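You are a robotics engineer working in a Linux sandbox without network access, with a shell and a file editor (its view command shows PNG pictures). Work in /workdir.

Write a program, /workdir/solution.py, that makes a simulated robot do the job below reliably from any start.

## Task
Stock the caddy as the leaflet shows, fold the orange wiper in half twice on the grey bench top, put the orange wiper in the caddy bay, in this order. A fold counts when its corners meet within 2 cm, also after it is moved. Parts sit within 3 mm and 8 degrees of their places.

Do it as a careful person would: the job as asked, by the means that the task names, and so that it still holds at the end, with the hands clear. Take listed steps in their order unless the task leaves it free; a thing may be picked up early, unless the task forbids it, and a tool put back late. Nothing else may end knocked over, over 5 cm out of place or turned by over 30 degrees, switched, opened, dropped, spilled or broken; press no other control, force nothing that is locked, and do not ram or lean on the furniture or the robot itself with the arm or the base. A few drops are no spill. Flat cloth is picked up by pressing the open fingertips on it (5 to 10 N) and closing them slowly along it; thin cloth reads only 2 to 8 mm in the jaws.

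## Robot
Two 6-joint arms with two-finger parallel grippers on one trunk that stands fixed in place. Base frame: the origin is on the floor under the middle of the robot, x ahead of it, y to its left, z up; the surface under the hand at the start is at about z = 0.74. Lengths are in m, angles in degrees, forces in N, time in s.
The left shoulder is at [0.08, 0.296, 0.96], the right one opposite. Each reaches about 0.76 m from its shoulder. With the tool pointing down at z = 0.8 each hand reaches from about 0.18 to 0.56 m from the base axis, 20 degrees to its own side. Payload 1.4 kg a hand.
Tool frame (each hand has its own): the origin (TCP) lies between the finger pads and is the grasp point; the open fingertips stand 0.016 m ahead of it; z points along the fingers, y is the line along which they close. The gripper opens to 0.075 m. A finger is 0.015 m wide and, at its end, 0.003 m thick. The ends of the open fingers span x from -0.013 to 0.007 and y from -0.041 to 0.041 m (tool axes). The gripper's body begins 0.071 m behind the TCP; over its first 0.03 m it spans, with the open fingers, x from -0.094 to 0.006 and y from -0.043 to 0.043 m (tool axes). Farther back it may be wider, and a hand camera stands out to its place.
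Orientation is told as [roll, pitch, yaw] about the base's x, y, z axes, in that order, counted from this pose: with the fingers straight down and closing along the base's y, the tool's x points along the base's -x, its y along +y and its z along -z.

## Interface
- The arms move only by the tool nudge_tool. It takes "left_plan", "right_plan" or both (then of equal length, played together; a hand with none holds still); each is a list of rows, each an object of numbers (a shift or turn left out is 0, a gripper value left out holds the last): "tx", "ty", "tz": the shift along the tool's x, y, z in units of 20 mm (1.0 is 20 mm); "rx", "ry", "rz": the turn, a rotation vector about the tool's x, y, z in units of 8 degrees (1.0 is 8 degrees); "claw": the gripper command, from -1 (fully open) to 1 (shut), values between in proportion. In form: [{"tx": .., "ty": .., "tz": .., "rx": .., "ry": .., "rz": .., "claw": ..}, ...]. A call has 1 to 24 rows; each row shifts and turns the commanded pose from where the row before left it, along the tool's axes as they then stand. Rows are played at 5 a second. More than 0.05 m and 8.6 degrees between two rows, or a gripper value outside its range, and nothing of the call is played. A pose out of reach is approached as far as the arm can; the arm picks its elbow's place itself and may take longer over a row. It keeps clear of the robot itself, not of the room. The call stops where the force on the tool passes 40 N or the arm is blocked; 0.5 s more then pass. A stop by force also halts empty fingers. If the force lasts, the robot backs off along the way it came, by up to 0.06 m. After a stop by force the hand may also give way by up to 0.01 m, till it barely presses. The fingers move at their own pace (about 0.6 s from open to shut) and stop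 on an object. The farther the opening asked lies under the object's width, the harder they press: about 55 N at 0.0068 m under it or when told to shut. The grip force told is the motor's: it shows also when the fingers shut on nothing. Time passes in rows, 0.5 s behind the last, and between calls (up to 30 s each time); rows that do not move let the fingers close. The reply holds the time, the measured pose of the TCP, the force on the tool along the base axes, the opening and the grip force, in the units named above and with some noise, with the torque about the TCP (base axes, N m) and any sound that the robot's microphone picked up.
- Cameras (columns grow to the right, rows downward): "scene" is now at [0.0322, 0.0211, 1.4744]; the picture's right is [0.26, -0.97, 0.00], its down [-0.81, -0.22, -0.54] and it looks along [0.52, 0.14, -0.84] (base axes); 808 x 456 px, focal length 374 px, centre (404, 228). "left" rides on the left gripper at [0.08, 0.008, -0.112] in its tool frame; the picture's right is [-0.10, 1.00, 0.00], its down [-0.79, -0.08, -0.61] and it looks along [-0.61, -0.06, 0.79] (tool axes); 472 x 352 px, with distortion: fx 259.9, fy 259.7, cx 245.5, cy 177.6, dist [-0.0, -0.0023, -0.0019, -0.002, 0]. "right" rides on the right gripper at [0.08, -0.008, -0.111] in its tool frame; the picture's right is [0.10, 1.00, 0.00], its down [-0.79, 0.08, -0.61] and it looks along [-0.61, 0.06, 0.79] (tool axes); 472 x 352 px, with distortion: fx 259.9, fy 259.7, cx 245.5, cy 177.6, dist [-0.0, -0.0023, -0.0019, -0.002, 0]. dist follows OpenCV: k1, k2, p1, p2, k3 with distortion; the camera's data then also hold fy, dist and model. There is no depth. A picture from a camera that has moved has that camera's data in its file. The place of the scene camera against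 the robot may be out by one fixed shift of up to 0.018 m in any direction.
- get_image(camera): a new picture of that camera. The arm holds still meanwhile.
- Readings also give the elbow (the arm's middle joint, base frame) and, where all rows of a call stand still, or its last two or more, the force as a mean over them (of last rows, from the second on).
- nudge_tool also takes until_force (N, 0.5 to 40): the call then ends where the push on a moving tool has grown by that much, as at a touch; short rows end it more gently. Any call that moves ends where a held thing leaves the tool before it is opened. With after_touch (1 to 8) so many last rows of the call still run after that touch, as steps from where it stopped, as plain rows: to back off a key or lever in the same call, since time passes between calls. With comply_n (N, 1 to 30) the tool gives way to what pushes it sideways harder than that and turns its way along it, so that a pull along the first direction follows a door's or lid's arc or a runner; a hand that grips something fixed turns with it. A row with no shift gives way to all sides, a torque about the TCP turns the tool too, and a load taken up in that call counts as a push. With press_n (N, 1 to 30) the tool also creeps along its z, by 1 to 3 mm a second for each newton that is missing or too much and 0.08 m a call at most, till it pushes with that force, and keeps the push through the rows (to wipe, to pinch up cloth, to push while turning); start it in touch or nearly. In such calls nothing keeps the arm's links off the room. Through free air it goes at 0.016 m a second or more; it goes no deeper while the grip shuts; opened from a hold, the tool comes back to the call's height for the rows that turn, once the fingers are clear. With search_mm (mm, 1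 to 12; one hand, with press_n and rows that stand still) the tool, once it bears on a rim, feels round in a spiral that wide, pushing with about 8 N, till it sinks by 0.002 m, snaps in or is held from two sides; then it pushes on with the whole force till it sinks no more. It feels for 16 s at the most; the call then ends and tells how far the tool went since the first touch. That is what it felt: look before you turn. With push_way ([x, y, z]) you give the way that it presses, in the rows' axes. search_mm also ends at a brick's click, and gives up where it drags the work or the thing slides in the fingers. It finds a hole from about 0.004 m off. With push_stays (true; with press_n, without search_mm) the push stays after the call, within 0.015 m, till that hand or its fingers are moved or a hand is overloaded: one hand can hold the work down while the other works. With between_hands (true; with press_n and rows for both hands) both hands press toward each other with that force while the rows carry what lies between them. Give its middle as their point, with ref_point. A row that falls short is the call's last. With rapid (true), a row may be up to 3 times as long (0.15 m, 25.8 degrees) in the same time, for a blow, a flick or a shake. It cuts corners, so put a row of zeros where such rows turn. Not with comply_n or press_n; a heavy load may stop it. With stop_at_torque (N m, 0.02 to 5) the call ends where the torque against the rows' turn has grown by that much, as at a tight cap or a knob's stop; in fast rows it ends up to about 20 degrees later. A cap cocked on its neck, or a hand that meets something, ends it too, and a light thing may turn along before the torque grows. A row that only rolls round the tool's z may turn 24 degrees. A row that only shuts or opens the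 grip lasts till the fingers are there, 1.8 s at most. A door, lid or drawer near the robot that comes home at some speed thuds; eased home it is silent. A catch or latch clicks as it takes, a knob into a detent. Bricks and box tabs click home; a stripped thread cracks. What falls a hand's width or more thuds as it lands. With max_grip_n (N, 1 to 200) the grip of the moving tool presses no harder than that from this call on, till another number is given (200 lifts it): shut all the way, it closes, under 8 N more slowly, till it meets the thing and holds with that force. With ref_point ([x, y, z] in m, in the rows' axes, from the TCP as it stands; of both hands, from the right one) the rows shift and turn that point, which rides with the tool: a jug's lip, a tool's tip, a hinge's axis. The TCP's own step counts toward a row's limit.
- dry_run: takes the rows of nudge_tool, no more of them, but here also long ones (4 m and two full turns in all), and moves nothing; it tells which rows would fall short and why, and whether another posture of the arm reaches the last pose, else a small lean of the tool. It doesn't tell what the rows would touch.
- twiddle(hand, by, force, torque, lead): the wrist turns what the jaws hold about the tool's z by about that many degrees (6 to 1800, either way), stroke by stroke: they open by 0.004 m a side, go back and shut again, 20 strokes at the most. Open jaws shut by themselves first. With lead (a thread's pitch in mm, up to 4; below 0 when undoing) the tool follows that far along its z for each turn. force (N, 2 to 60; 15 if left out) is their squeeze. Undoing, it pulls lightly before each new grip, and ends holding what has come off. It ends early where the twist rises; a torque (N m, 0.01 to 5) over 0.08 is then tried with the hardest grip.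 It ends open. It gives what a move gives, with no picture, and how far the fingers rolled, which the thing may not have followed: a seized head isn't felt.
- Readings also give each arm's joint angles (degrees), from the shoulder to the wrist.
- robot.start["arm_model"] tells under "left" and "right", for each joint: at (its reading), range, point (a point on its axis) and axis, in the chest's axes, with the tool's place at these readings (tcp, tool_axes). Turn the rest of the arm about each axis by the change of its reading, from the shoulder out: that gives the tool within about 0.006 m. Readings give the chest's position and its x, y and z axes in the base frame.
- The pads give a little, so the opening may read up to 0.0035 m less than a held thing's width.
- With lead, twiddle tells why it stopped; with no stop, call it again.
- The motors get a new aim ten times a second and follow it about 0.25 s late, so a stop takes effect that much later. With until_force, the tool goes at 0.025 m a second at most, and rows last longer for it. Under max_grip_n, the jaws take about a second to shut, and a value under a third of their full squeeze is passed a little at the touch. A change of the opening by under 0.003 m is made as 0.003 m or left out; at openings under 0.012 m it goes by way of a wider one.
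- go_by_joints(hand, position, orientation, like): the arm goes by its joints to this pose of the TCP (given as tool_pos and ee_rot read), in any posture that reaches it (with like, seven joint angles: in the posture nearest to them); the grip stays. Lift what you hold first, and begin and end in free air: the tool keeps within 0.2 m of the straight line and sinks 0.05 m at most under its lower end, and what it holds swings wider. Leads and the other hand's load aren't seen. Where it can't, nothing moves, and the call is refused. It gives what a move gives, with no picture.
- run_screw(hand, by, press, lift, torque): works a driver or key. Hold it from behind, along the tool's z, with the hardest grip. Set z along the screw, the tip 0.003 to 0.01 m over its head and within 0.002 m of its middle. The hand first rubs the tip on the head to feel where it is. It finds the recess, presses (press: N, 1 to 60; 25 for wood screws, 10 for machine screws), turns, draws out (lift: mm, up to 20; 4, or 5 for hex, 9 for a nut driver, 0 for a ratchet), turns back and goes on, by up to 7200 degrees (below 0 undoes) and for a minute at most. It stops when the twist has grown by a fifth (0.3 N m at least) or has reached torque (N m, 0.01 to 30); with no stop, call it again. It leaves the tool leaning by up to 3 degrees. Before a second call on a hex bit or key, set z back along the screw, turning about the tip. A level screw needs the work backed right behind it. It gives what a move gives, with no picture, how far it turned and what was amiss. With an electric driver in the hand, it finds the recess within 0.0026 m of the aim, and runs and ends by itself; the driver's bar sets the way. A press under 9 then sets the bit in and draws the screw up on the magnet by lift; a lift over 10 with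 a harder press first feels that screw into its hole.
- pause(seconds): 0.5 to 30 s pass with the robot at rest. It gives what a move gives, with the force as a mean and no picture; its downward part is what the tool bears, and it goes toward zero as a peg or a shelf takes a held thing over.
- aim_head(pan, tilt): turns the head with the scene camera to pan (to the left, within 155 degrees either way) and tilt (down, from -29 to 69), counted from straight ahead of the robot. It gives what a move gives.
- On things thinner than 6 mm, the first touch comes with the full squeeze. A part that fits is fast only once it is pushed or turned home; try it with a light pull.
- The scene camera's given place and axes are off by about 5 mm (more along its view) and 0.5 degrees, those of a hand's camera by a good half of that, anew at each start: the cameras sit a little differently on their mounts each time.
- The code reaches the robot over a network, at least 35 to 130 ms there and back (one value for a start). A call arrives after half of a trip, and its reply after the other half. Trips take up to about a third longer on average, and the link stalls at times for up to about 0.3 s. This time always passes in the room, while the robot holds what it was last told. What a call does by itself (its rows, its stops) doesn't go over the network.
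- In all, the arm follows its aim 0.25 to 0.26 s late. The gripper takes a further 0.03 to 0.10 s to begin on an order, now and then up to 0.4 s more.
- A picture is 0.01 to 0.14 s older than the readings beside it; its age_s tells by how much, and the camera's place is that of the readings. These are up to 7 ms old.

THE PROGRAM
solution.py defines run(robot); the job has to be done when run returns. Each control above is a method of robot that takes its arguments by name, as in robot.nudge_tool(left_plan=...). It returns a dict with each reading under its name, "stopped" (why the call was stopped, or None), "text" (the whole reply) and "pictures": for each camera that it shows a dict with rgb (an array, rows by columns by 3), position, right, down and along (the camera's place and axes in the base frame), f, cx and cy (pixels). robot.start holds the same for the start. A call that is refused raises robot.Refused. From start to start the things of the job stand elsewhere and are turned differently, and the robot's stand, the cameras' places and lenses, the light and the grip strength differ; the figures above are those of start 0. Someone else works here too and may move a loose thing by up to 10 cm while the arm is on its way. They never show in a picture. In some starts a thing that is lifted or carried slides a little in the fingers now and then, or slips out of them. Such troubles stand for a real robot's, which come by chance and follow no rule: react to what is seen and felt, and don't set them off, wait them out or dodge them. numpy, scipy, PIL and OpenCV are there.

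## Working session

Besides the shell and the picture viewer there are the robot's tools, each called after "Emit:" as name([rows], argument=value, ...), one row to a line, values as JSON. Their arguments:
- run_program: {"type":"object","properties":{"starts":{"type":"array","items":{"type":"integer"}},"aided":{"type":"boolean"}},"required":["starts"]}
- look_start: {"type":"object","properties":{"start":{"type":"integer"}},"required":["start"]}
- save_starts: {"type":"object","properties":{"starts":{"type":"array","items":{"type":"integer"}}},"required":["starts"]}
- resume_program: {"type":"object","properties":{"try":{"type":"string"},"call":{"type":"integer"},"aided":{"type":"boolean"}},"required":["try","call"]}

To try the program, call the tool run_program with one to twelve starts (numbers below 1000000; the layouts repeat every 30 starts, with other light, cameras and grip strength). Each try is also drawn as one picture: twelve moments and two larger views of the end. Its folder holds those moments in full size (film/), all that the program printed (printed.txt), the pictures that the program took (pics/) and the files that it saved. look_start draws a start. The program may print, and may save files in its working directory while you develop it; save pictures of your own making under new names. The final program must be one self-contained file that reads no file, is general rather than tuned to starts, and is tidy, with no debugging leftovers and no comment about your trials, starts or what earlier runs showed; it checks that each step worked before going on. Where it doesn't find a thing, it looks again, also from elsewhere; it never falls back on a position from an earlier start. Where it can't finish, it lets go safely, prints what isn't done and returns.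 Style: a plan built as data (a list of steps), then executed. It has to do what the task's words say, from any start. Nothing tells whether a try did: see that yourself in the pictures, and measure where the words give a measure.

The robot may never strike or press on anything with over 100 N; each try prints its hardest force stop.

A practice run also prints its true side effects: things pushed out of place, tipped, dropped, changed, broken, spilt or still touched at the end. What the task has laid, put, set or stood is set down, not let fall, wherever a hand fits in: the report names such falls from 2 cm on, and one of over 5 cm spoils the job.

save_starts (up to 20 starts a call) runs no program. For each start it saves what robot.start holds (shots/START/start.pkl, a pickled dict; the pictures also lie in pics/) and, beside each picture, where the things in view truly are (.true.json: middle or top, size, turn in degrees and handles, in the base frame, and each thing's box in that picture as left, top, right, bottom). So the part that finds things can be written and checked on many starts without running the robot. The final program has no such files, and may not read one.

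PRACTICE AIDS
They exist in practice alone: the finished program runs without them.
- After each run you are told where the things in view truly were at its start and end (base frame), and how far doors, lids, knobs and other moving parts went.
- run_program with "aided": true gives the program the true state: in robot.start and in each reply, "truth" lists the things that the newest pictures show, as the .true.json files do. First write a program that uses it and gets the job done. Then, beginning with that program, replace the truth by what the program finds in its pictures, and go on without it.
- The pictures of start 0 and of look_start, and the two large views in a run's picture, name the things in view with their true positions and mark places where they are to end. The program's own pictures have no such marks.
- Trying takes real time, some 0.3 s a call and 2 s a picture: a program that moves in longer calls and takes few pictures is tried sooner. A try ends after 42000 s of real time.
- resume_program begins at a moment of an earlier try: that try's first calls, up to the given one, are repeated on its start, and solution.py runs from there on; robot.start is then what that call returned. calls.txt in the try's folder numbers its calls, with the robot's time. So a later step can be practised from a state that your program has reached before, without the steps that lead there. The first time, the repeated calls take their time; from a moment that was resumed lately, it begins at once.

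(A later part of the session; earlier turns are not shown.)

View /workdir/view/v.png

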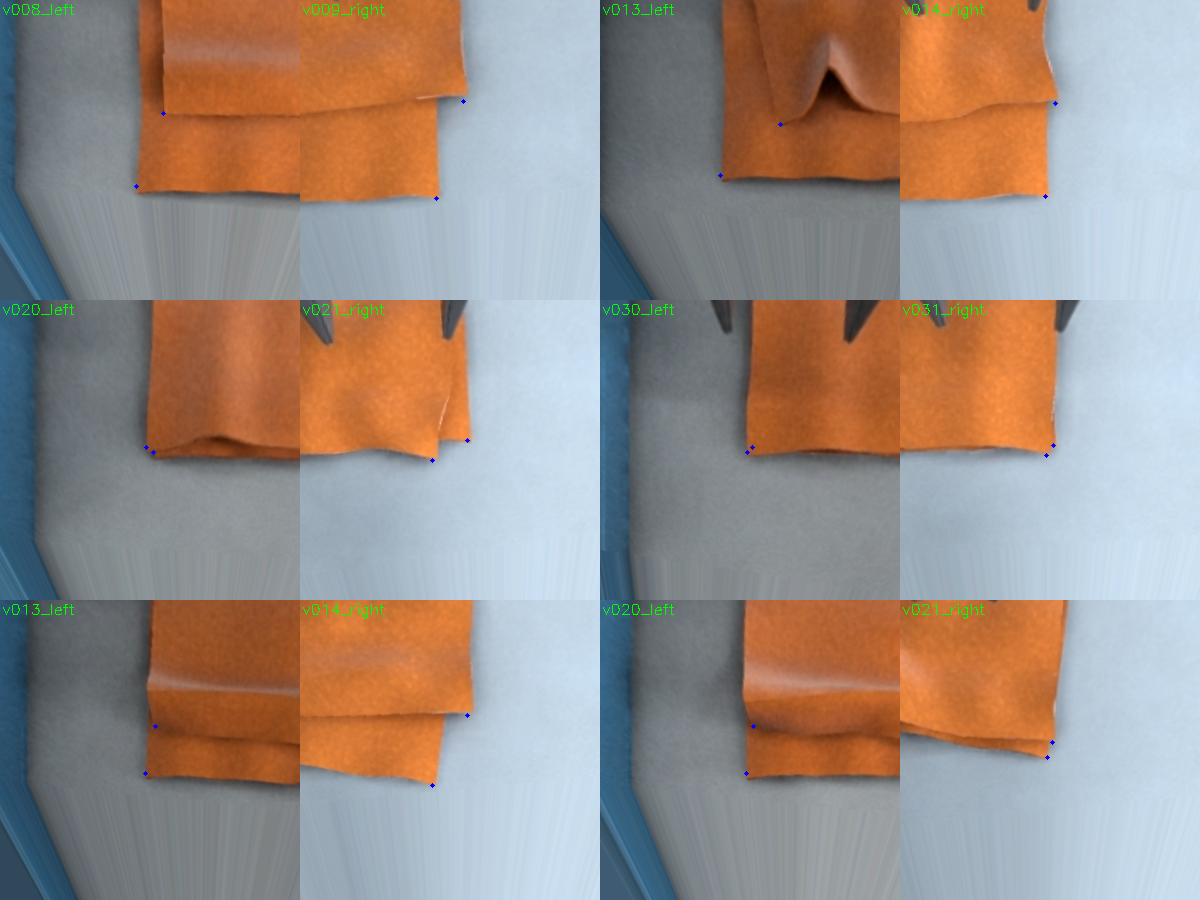

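```bash
cd /workdir/dev; cp src/66_folding.py old_66p.py; python3 - <<'EOF'
import re
p='src/62_handling.py'; s=open(p).read()
s=s.replace('''def close_on(rig, holds):
    """Press the fingertips on the cloth, close them along it and lift; returns the holds as they came about."""''','''def pinch_up(rig, holds):
    """Press the fingertips on the cloth, close them along it and lift; returns the holds that caught it, as they came about."""''')
s=s.replace('''    if not all(THINNEST <= rig.arms[hand].opening < THICKEST for hand in holds):
        raise Trouble("the fingers did not catch the wiper")
    return {hand: hold.moved(pose_of(at_height(misses[hand], 0))) for hand, hold in holds.items()}
''','''    return {hand: hold.moved(pose_of(at_height(misses[hand], 0))) for hand, hold in holds.items()
            if THINNEST <= rig.arms[hand].opening < THICKEST}


def close_on(rig, holds):
    caught = pinch_up(rig, holds)
    if len(caught) < len(holds):
        raise Trouble("the fingers did not catch the wiper")
    return caught
''')
# drop unused leftovers
s=s.replace('''    most_lean: int = 55
''','').replace('pinch.most_lean + 1','56')
s=re.sub(r'def taking\(start.*?\n\n\n','',s,flags=re.S,count=1)
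s=s.replace('def holds_for(room, hand, pinch, motions):\n    """The ways in which a hand can take a pinch and undo it after motions, each with the arm\'s balls there."""','def holds_for(room, hand, pinch):\n    """The ways in which a hand can take a pinch, each with the arm\'s balls there."""')
s=s.replace('    poses = np.concatenate([poses] + [motion @ poses for motion in motions], 1)\n','').replace('(k % 3 != 1)','(k != 1)')
s=s.replace(', idle=None, motions=()','; idle=None'.replace(';',',')).replace('pinch, motions)','pinch)').replace('idle, motions)','idle)')
open(p,'w').write(s)
p='src/66_folding.py'; s=open(p).read()
s=s.replace("corner + HALF_SIDE * hem.inward + 0.003 * level(0)","corner + HALF_SIDE * hem.inward - 0.01 * level(0)")
s=s.replace('''def sight_corner(rig, hem''','''def corner_pleats(hem, corners):
    """Pleats along a hem that take the top ply alone, near its corners."""
    return {hand: [Pinch(at_height(corner + 0.016 * hem.inward + (CORNER_INSET + CORNER_OPENING / 2) * SIDE[hand] * hem.along, BENCH_Z + 0.004),
                         SIDE[hand] * hem.along, CORNER_OPENING, SIDE[hand] * hem.along * CORNER_OPENING / 2, hem.inward, weight=6.0)]
            for hand, corner in corners.items()}


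def move_corners(rig, room, holds, shifts):
    """Pinch up corners of the top ply, shift them, and smooth the pleats out again."""
    hover_over(rig, room, holds, 0.025)
    holds = {hand: hold.moved(pose_of(shifts[hand])) for hand, hold in pinch_up(rig, holds).items()}
    if holds:
        tracks = {hand: [hold.pinch.at(0) + 0.02 * UP - shifts[hand] / 2, hold.pinch.at(0) + 0.014 * UP] for hand, hold in holds.items()}
        lead_wiper(rig, room, tracks, axes_of(holds), step=0.012)
        weights, openings = dict.fromkeys(holds, 2.0), line(0.003, CORNER_OPENING, 8)
        misses = touch_down(rig, {hand: hold.pose(0) for hand, hold in holds.items()}, weights)
        rig.press({hand: [shifted(hold.pose(each), misses[hand]) for each in openings] for hand, hold in holds.items()},
                  {hand: [-1.5 * hold.pinch.way - weights[hand] * UP] * len(openings) for hand, hold in holds.items()},
                  dict.fromkeys(holds, openings))
        lift_off(rig, weights, 0.035)


def align_plies(rig, room, outline):
    """Bring the top ply's corners onto the lower ply's."""
    hem = Hem.near(outline)
    views = choose_holds(room, corner_pleats(hem, hem.corners))
    for _ in range(5):
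        hover_over(rig, room, views, 0.035)
        lower, top = ply_corners({hand: rig.look(hand) for hand in SIDE}, hem)
        shifts = {hand: at_height(lower[hand] - top[hand], 0) for hand in SIDE}
        dbg('SHIFTS', {hand: np.round(1e3 * shift[:2]) for hand, shift in shifts.items()})  #dbg
        off = {hand: top[hand] for hand in SIDE if np.linalg.norm(shifts[hand]) > 0.006}
        if not off:
            return
        if max(map(np.linalg.norm, shifts.values())) > 0.08:
            break
        idle = next((arm.balls for hand, arm in rig.arms.items() if hand not in off), None)
        move_corners(rig, room, choose_holds(room, corner_pleats(hem, off), idle), shifts)
    raise Trouble("the corners of the first fold do not meet")


def sight_corner(rig, hem''')
s=s.replace("END_GAP, SHORT = 0.045, 0.03","END_GAP, SHORT = 0.045, 0.03\nCORNER_INSET, CORNER_OPENING = 0.012, 0.036")
open(p,'w').write(s)
EOF
grep -n "motions\|taking(" src/*.py; cat > loop.py <<'EOF'
def ply_corners(views,hem):
    c=W('plies'); out=[{},{}]
    for h in SIDE:
        t=min(_D.tops,key=lambda k:np.linalg.norm(c[k]-hem.corners[h])); l=min([k for k in range(4) if k not in _D.tops],key=lambda k:np.linalg.norm(c[k]-hem.corners[h]))
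        out[0][h],out[1][h]=c[l],c[t]
    dbg_save('plies',hem=hem.corners,lower=out[0],top=out[1],views={h:v.n for h,v in views.items()})
    return out
def fold_first_(rig,room,o):
    _D.tops=list(np.argsort(W('flat')[:,0])[:2]); fold_first(rig,room,o)
def peek(rig,room,tag,z):
    c=W(tag); p=at_height(np.median(c,0),z); h='left' if tag=='stow' else 'right'
    try:
        park(rig,room,[k for k in SIDE if k!=h])
        holds=choose_holds(room,{h:[Pinch(p+[0.016,-0.02,0.03],level(t-90),0.036,facing=level(t),cost=(t/20)**2) for t in (0,-30,30)]},rig.arms['right' if h=='left' else 'left'].balls)
        hover_over(rig,room,holds,0.012); v=rig.look(h); dbg_save('peek',tag=tag,view=v.n); dbg('PEEK',tag,v.n)
    except Trouble as e: dbg('no peek',e)
def roughly_halved(room,o): return bool(o.misfit(HALF_SIDE+0.015,WIPER_SIDE)<0.04 and Hem.near(o).length>1.5*HALF_SIDE)
STEPS=[('spread',spread_wiper,lies_flat),('fold1',fold_first_,roughly_halved),('align',align_plies,lies_halved),('fold2',fold_second,lies_quartered),('stow',stow_wiper,lies_in_bay)]
def cloth_loop(rig,room,index,until,steps=99,strict=False):
    o=survey(rig,'start')
    while _D.time<until and steps:
        name,do,check=STEPS[index]; steps-=1
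        try:
            do(rig,room,o)
            if name in('fold2','stow'): peek(rig,room,name,BENCH_Z+0.008)
            park(rig,room); ok=True
        except Trouble as e:
            dbg('TROUBLE',name,e); let_go(rig,room); ok=False
        o=survey(rig,name)
        if name in('fold1','align'): SE('')
        good=ok and bool(check(room,o))
        dbg('RESULT',room.goes[-1].replace(' ','') if name=='spread' else name,good)
        if strict and not good and name!='spread': return
        index=index+1 if good else index if not ok and index>2 and STEPS[index-1][2](room,o) else 0
        if index==len(STEPS):
            dbg('DONE'); index=0; room.goes.clear()
            if strict: return
EOF
python3 - <<'EOF'
s=open('/workdir/dev/mix.py').read()
s=s[:s.index('def run')]+'''def run(robot):
    global CORNER_OPENING
    n=layout_of(robot); rig,caddy=dev_setup(robot); parts,until=ARGS
    CORNER_OPENING=0.032 if n in (25,22,0,1,5,6) else 0.04
    if n in parts or n is None:
        room=find_room(rig.look('scene'),rig.arms); room.caddy=caddy; parts_loop(rig,room,until)
        park(rig,room); rig.shift({'left':0*UP},max_grip_n=200)
    else: room=dev_room(caddy,rig.arms)
    cloth_loop(rig,room,0,until)
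'''
open('/workdir/dev/mix.py','w').write(s)
s=open('/workdir/dev/RR.sh').read()
s=s.replace("'turn':","'align':")
open('/workdir/dev/RR.sh','w').write(s)
EOF
./B.sh mix.py '((5,6,15,3),820)' && echo ok; cat src/50_stocking.py | sed -n 1,310p | grep -vE '^\s*$'
```

```text
ok
# ---------------------------------------------------------------- stocking the caddy
PART_GRIP = 20.0
# Where a part's axis crosses the pads, in the tool's frame: well inside, near the rear corner, near the front corner.
PAD_POINTS = np.array([(-0.003, 0, 0.004), (0.001, 0, 0.011), (-0.006, 0, 0.012)])
TOOL_Y = np.array([0.0, 1.0, 0.0])
TAKING_GAP, LEAVING_GAP, OVER, CLEAR, DETOUR = 0.012, 0.008, 0.032, 0.105, 25.0
# Where a part is aimed, beside its socket as seen, in one try after another.
FEELING_ROUND = np.array([0, 0, 2, 2, 2, 3.5, 3.5, 3.5, 0])[:, None] / 1000 * level(np.array([0, 0, 0, 120, 240, 60, 180, 300, 0]))
@dataclass
class Way:
    """How the hand comes to a part's place: how the part lies in the tool's frame and where the tool's y points.
    The hand comes straight down from a height, and to that height from above and behind.
    It stops short where the fingers would meet the floor.
    """
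    held: Part
    across: np.ndarray = None
    height: float = OVER
    short: float = 0.0
    cost: float = np.inf
    def pose(self, place, rise=0.0):
        return shifted(place.frame(self.across) @ np.linalg.inv(self.held.frame(TOOL_Y)), (self.short + rise) * UP)
    def clear_of(self, place):
        pose = self.pose(place)
        return shifted(pose, backing(pose[:3, :3]))
def backing(axes):
    """The shift from a part's place to above all parts, so far back that the hand's camera shows the place."""
    lean = np.degrees(np.arccos(np.clip(-axes[..., 2:, 2], -1, 1)))
    return CLEAR * UP - unit(axes[..., 2] * [1, 1, 0]) * 0.003 * np.clip(lean - 20, 0, 45)
def width_held(held):
    """The part's width where its axis passes nearest to the pads' middle."""
    height = (PAD_POINTS[0] - held.foot) @ held.axis
    return 2 * held.kind.radius_at(min(height - 0.006, held.kind.length - 0.001))
def grips_for(kind, plain=False):
    """The ways in which a part may lie in the tool's frame, and what each costs."""
    height = np.clip(kind.shoulder - 0.007, 0.037, 0.058)
    spots = [(height, PAD_POINTS[0], 0), (height, PAD_POINTS[1], 5), (height, PAD_POINTS[2], 5)]
    if kind.radii[-2] > 0.007 and kind.length > kind.shoulder:
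        spots.append((kind.length - 0.002, PAD_POINTS[2], 15))
    grips = [(Part(kind, point - height * axis, axis), cost + (angle / 40) ** 2)
             for height, point, cost in spots[:1 if plain else None] for angle in range(-140, 141, 5)
             for axis in [-np.array([np.sin(np.radians(angle)), 0, np.cos(np.radians(angle))])]]
    return [held for held, _ in grips], np.array([cost for _, cost in grips])
def strain(arm, points, axes):
    """A cost that grows toward the ends of an arm's reach and has no bound beyond them."""
    spare, angle = arm.leeway(points, axes)
    costs = sum(weight * np.maximum(1 - left / wanted, 0) ** 2 for weight, left, wanted in ((8, spare, 0.04), (20, spare, 0.015), (20, angle, 10)))
    return np.where((spare > 0.003) & (angle > 1), costs, np.inf)
def ways_to(room, place, grips, play):
    """For each grip the cheapest way to a place, with the jaws open by a play."""
    kind, arm = place.kind, room.arms[PART_HAND]
    across = level(np.arange(0, 360, 6)) @ place.frame()[:3, :3].T
    poses = place.frame(across) @ np.linalg.inv([held.frame(TOOL_Y) for held in grips])[:, None]
    points, axes = poses[..., :3, 3], poses[..., :3, :3]
    sunk = room.floor(place.middle) - (points + tip_in(axes))[..., 2] + (kind.radius + 0.003) * np.abs(axes[..., 2, 1])
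    grip, spin = np.nonzero((axes[..., 2, 2] < -0.15) & (sunk < (0.012 if room.held else 0.0005)) & (strain(arm, points, axes) < np.inf))
    sunk = np.maximum(sunk[grip, spin], 0)
    points, axes, widths = points[grip, spin] + sunk[:, None] * UP, axes[grip, spin], np.array([width_held(held) for held in grips])[grip]
    near = replace(room, parts={each: part for each, part in room.parts.items() if each != kind and np.linalg.norm(part.foot - place.foot) < 0.25})
    load = place.foot + np.linspace(kind.radius, kind.length - 0.006, 4)[:, None] * place.axis
    def cost_at(shifts, loaded=True):
        gaps = np.zeros(len(points))
        for width in np.unique(widths.round(4)):
            some = widths.round(4) == width
            middles, radii = arm_balls(PART_HAND, (points + shifts)[some], axes[some], width + play)
            gaps[some] = near.clearance((middles, radii + 0.004 * (radii > 0.0075)))
        if loaded:
            gaps = np.minimum(gaps, near.distance(load + (shifts + 0 * points)[:, None]).min(1) - kind.radius)
        return 30 * np.maximum(1 - gaps / 0.007, 0) ** 2 + 30000 * np.maximum(0.001 - gaps, 0) + strain(arm, points + shifts, axes)
    back, ways = backing(axes), [Way(held) for held in grips]
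    rising = [np.maximum(cost_at((2 * OVER * UP + back) / 3), cost_at((OVER * UP + 2 * back) / 3)), 2 + np.maximum(cost_at(0.06 * UP), cost_at(0.09 * UP))]
    costs = ((solve_arm(PART_HAND, points, axes)[0][:, 5] / 70) ** 4 + 2000 * sunk + np.maximum(cost_at(0, False), cost_at(OVER * UP))
             + 0.5 * np.maximum(cost_at(back), np.min(rising, 0)))
    for k, (cost, steep) in enumerate(zip(costs, np.argmin(rising, 0))):
        if cost < min(ways[grip[k]].cost, 170 if room.held else 90):
            ways[grip[k]] = Way(grips[grip[k]], across[spin[k]], (OVER, 0.09)[steep], sunk[k], cost)
    return ways
def costs_to(room, place, grips):
    return np.array([way.cost for way in ways_to(room, place, grips, LEAVING_GAP if place.seated else TAKING_GAP)])
def spare_places(room, kind, lying):
    """Free places for a part at several distances from the arm, standing and, if asked, lying."""
    points = Chart((room.front + 0.05, room.caddy[1, 3] - 0.05), (0.6, room.wall - 0.08), 0.01).points(0.0).reshape(-1, 3)
    points[:, 2] = room.floor(points)
    free = room.distance(points + 0.015 * UP, but=kind)
    reach, places = np.linalg.norm((points - arm_root(PART_HAND))[:, :2], axis=1), []
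    for wanted in (0.3, 0.38, 0.46, 0.54):
        best = (np.minimum(free, 0.09) - np.abs(reach - wanted)).argmax()
        if free[best] > 0.035:
            places.append(Part(kind, points[best]))
        if lying and free[best] > 0.055 and wanted < 0.5:
            outward = heading_of(points[best] - arm_root(PART_HAND))
            places += [Part(kind, points[best] + kind.radius * UP - axis * kind.length / 2, axis) for axis in level(outward + np.arange(0, 360, 90))]
    return places
def plan_leg(room, kind):
    """The way to take a part, unless it is held, and where to put it: into its socket, or down for a better grip."""
    seat, part = kind.seat(room.caddy), room.parts.get(kind)
    for plain in (True, False):
        grips, own = ([room.held], 0) if room.held else grips_for(kind, plain)
        takes = [Way(room.held, cost=0.0)] if room.held else ways_to(room, part, grips, TAKING_GAP)
        costs = own + np.array([way.cost for way in takes])
        totals = costs + costs_to(room, seat, grips)
        dbg('direct', kind.name, plain, round(costs.min(), 1), round(totals.min(), 1))  #dbg
        if totals.min() < (np.inf if room.held else 45 if plain else 70):
            return takes[totals.argmin()], seat, totals.min()
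    if np.isinf(costs.min()):
        return None, None, np.inf
    lying = room.held.axis[2] > -0.5 if room.held else part.tilt > 45
    places, (every, dear) = [seat] + spare_places(room, kind, lying), grips_for(kind)
    table = np.array([costs_to(room, place, every) for place in places])
    legs, to_go = DETOUR + (table[:, None] + table + dear).min(-1), np.r_[0, [np.inf] * (len(places) - 1)]
    for _ in range(2):
        to_go = np.minimum(to_go, (legs + to_go).min(1))
    totals = costs + (np.array([costs_to(room, place, grips) for place in places]) if room.held else table) + to_go[:, None]
    place, grip = np.unravel_index(totals.argmin(), totals.shape)
    dbg('detour', kind.name, places[place].foot, places[place].axis, round(totals.min(), 1))  #dbg
    return takes[grip], places[place], totals.min()
def sight_held(view, held):
    """How the held part lies in the tool's frame, by the hand's picture; it may have slid downward in the jaws."""
    hidden, maps, part = cover(view), paints_of(view), held.moved(view.tool)
    across, pivot = view.tool[:3, 1], (PAD_POINTS[0] - held.foot) @ held.axis
    fits = []
    for start in (part, best_match(maps, part, np.outer(np.arange(-0.012, 0.025, 0.002), -UP), [part.axis], hidden)[0]):
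        def prior(each):
            shift = each.foot - start.foot + pivot * (each.axis - start.axis)
            return np.r_[shift / [0.0012, 0.0012, 0.005], shift @ across / 0.001, (each.axis - start.axis) / 0.015]
        fitted, share = fit_part(view, start, hidden, prior)
        fits.append((share + match_part(maps, part.kind, fitted.foot[None], fitted.axis, hidden)[0] + 0.05 * (start is part), share, fitted))
    _, share, fitted = max(fits, key=lambda fit: fit[0])
    dbg_part('held', view, None, fitted, fits[0][0], fits[1][0], share, 1e3 * fitted.apart(part))  #dbg
    return fitted.moved(np.linalg.inv(view.tool)) if share > 0.5 else held
def sight_seat(view, room, search=0):
    """The held part's socket, put right across the line of sight by the rings that the hand's picture shows."""
    kind, hidden = room.held.kind, cover(view, [room.held.moved(view.tool), *room.parts.values()])
    sighting = sight_deck(view, room.caddy, 0, hidden) or search and sight_deck(view, room.caddy, search, hidden)
    mouth, off = carry(room.caddy, kind.socket), np.zeros(3)
    if sighting and sighting.marks >= 60:
        off, sight = carry(sighting.caddy, kind.socket) - mouth, unit(mouth - view.eye)
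        off -= (off @ sight) * sight
    dbg('deck', view.n, sighting and sighting.marks, np.round(1e3 * off, 1))  #dbg
    astray = np.linalg.norm(off) > 0.005 if sighting else (~hidden(carry(room.caddy, ring_samples(32)[0]))).mean() > 0.6
    if search and astray and not room.just_surveyed:
        raise Trouble("the caddy is not where it was")
    return kind.seat(shifted(room.caddy, off))
def go(rig, *poses, **options):
    """Take the parts' hand through poses."""
    stopped = rig.move({PART_HAND: poses}, **options)
    if stopped:
        raise Trouble(f"a move was cut short ({stopped})")
def set_jaws(rig, opening, **options):
    rig.shift({PART_HAND: np.zeros(3)}, jaws={PART_HAND: opening}, rest=2, **options)
def resight(rig, room, part, within):
    """A part as the hand's camera shows it now, if it shows its place."""
    view = rig.look(PART_HAND)
    seen, merit = sight_part(view, room, part, within) if shows(view, room, part) else (part, LIKELY)
    if merit < LIKELY:
        del room.parts[part.kind]
        raise Trouble(f"the {part.kind.name} is not where it should be")
    return seen
def pick_up(rig, room, part, way):
    """Come down on a part, sighted on the way, take it and lift it clear."""
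    arm, kind, width = rig.arms[PART_HAND], part.kind, width_held(way.held)
    travel(rig, room, {PART_HAND: way.clear_of(part)}, BENCH_Z + 0.14, jaws={PART_HAND: width + TAKING_GAP}, rest=1)
    part = resight(rig, room, part, 0.008)
    go(rig, way.pose(part, way.height), way.pose(part, OVER), step=0.025, rest=1)
    part = resight(rig, room, part, 0.005)
    go(rig, way.pose(part, OVER - 0.008), way.pose(part), step=0.012)
    rig.settle({PART_HAND: way.pose(part)}, within=0.003, tries=1)
    held, room.last_hold = part.moved(np.linalg.inv(arm.pose)), part.foot
    set_jaws(rig, SHUT, max_grip_n=PART_GRIP)
    dbg('grip', kind.name, round(width, 4), arm.opening, np.round(1e3 * (held.foot - way.held.foot), 1))  #dbg
    del room.parts[kind]
    if not -0.0045 < arm.opening - width < 0.002:
        set_jaws(rig, width + TAKING_GAP)
        raise Trouble(f"the fingers missed the {kind.name}")
    room.held = Part(kind, held.foot * [1, 0, 1], unit(held.axis * [1, 0, 1]))
    go(rig, way.pose(part, OVER), way.pose(part, way.height), way.clear_of(part), step=0.03)
def way_with_held(room, place):
    way = ways_to(room, place, [room.held], LEAVING_GAP if place.seated else TAKING_GAP)[0]
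    if way.across is None:
        raise Trouble(f"the {place.kind.name} cannot be put down as it is held")
    return way
def sink(rig, room, way, seat):
    """Lower the held part from over its socket into it; where it meets the deck, lift it again and tell so."""
    def rise():
        return room.held.moved(rig.arms[PART_HAND].pose).foot[2] - seat.foot[2]
    go(rig, way.pose(seat, OVER - 0.002), way.pose(seat, OVER - 0.005), step=0.004)
    go(rig, way.pose(seat, OVER - 0.007), way.pose(seat, OVER - 0.009), step=0.004, touching=rise() < 0.023)
    dbg_sink('over', rig, room, seat)  #dbg
    go(rig, way.pose(seat, 0.011), step=0.004, touching=True)
    dbg_sink('in', rig, room, seat)  #dbg
    if rise() < 0.015:
        go(rig, way.pose(seat, -0.002), step=0.006, touching=True)
        dbg_sink('down', rig, room, seat)  #dbg
    if rise() < 0.007:
        return True
    go(rig, way.pose(seat, OVER + 0.012), way.pose(seat, OVER), step=0.012, rest=1)
    return False
def put_down(rig, room, place):
    """Lower the held part to a place, sighting it and its socket on the way; let go and see that it is there."""
    kind = place.kind
    travel(rig, room, {PART_HAND: way_with_held(room, place).clear_of(place)}, BENCH_Z + 0.14, rest=1)
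    view = rig.look(PART_HAND)
    room.held, room.last_hold = sight_held(view, room.held), place.foot
    place = sight_seat(view, room, search=30) if place.seated else place
    way = way_with_held(room, place)
    go(rig, way.pose(place, way.height), way.pose(place, OVER), step=0.02, rest=1)
    for aside in FEELING_ROUND:
        view = rig.look(PART_HAND)
        way.held = room.held = sight_held(view, room.held)
        if not place.seated:
            go(rig, way.pose(place, 0.008), step=0.008)
            go(rig, way.pose(place, -0.002), step=0.004, touching=True)
            break
        place = sight_seat(view, room)
        if sink(rig, room, way, replace(place, foot=place.foot + aside)):
            break
    else:
        go(rig, way.pose(place, way.height), way.clear_of(place), step=0.03)
        set_aside(rig, room)
        raise Trouble(f"the {kind.name} does not go into its socket")
    set_jaws(rig, width_held(room.held) + (LEAVING_GAP if place.seated else TAKING_GAP), touching=True)
    room.held, room.parts[kind], room.just_surveyed = None, replace(place, sure=True), False
    rig.move({PART_HAND: [way.pose(place, rise) for rise in (0.005, 0.012, 0.02, OVER)]}, touching=True)
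    go(rig, way.pose(place, way.height), way.clear_of(place), step=0.03, rest=1)
    seen = resight(rig, room, room.parts[kind], 0.003 if place.seated else 0.012)
    if not place.seated:
        room.parts[kind] = seen
def set_aside(rig, room):
    """Put the held part down in the free place that the hand gets to best."""
    places = spare_places(room, room.held.kind, lying=True)
    put_down(rig, room, min(places, key=lambda place: costs_to(room, place, [room.held])[0]))
def stock(kind, rig, room):
    """Bring a part into its socket, by way of other places where one grip does not do."""
    for _ in range(4):
        if kind not in room.parts and not room.held:
            raise Trouble(f"the {kind.name} is not found")
        way, place, cost = plan_leg(room, kind)
        if np.isinf(cost):
            raise Trouble(f"the hand finds no way with the {kind.name}")
        if not room.held:
            pick_up(rig, room, room.parts[kind], way)
        put_down(rig, room, place)
        if place.seated:
            return
def is_seated(kind, room):
    return kind in room.parts and room.parts[kind].seated
def regain_parts(rig, room):
    """After trouble: feel whether a part is still held, rise straight up and find everything anew."""
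    arm = rig.arms[PART_HAND]
    if room.held:
        set_jaws(rig, SHUT, max_grip_n=PART_GRIP)
        if arm.opening < 0.007:
            room.held, room.last_hold = None, at_height(arm.point, BENCH_Z)
    if arm.point[2] < BENCH_Z + 0.12:
        rig.move({PART_HAND: [shifted(arm.pose, 0.04 * UP), shifted(arm.pose, backing(arm.pose[:3, :3]))]}, step=0.02)
    survey_room(rig, room)
```

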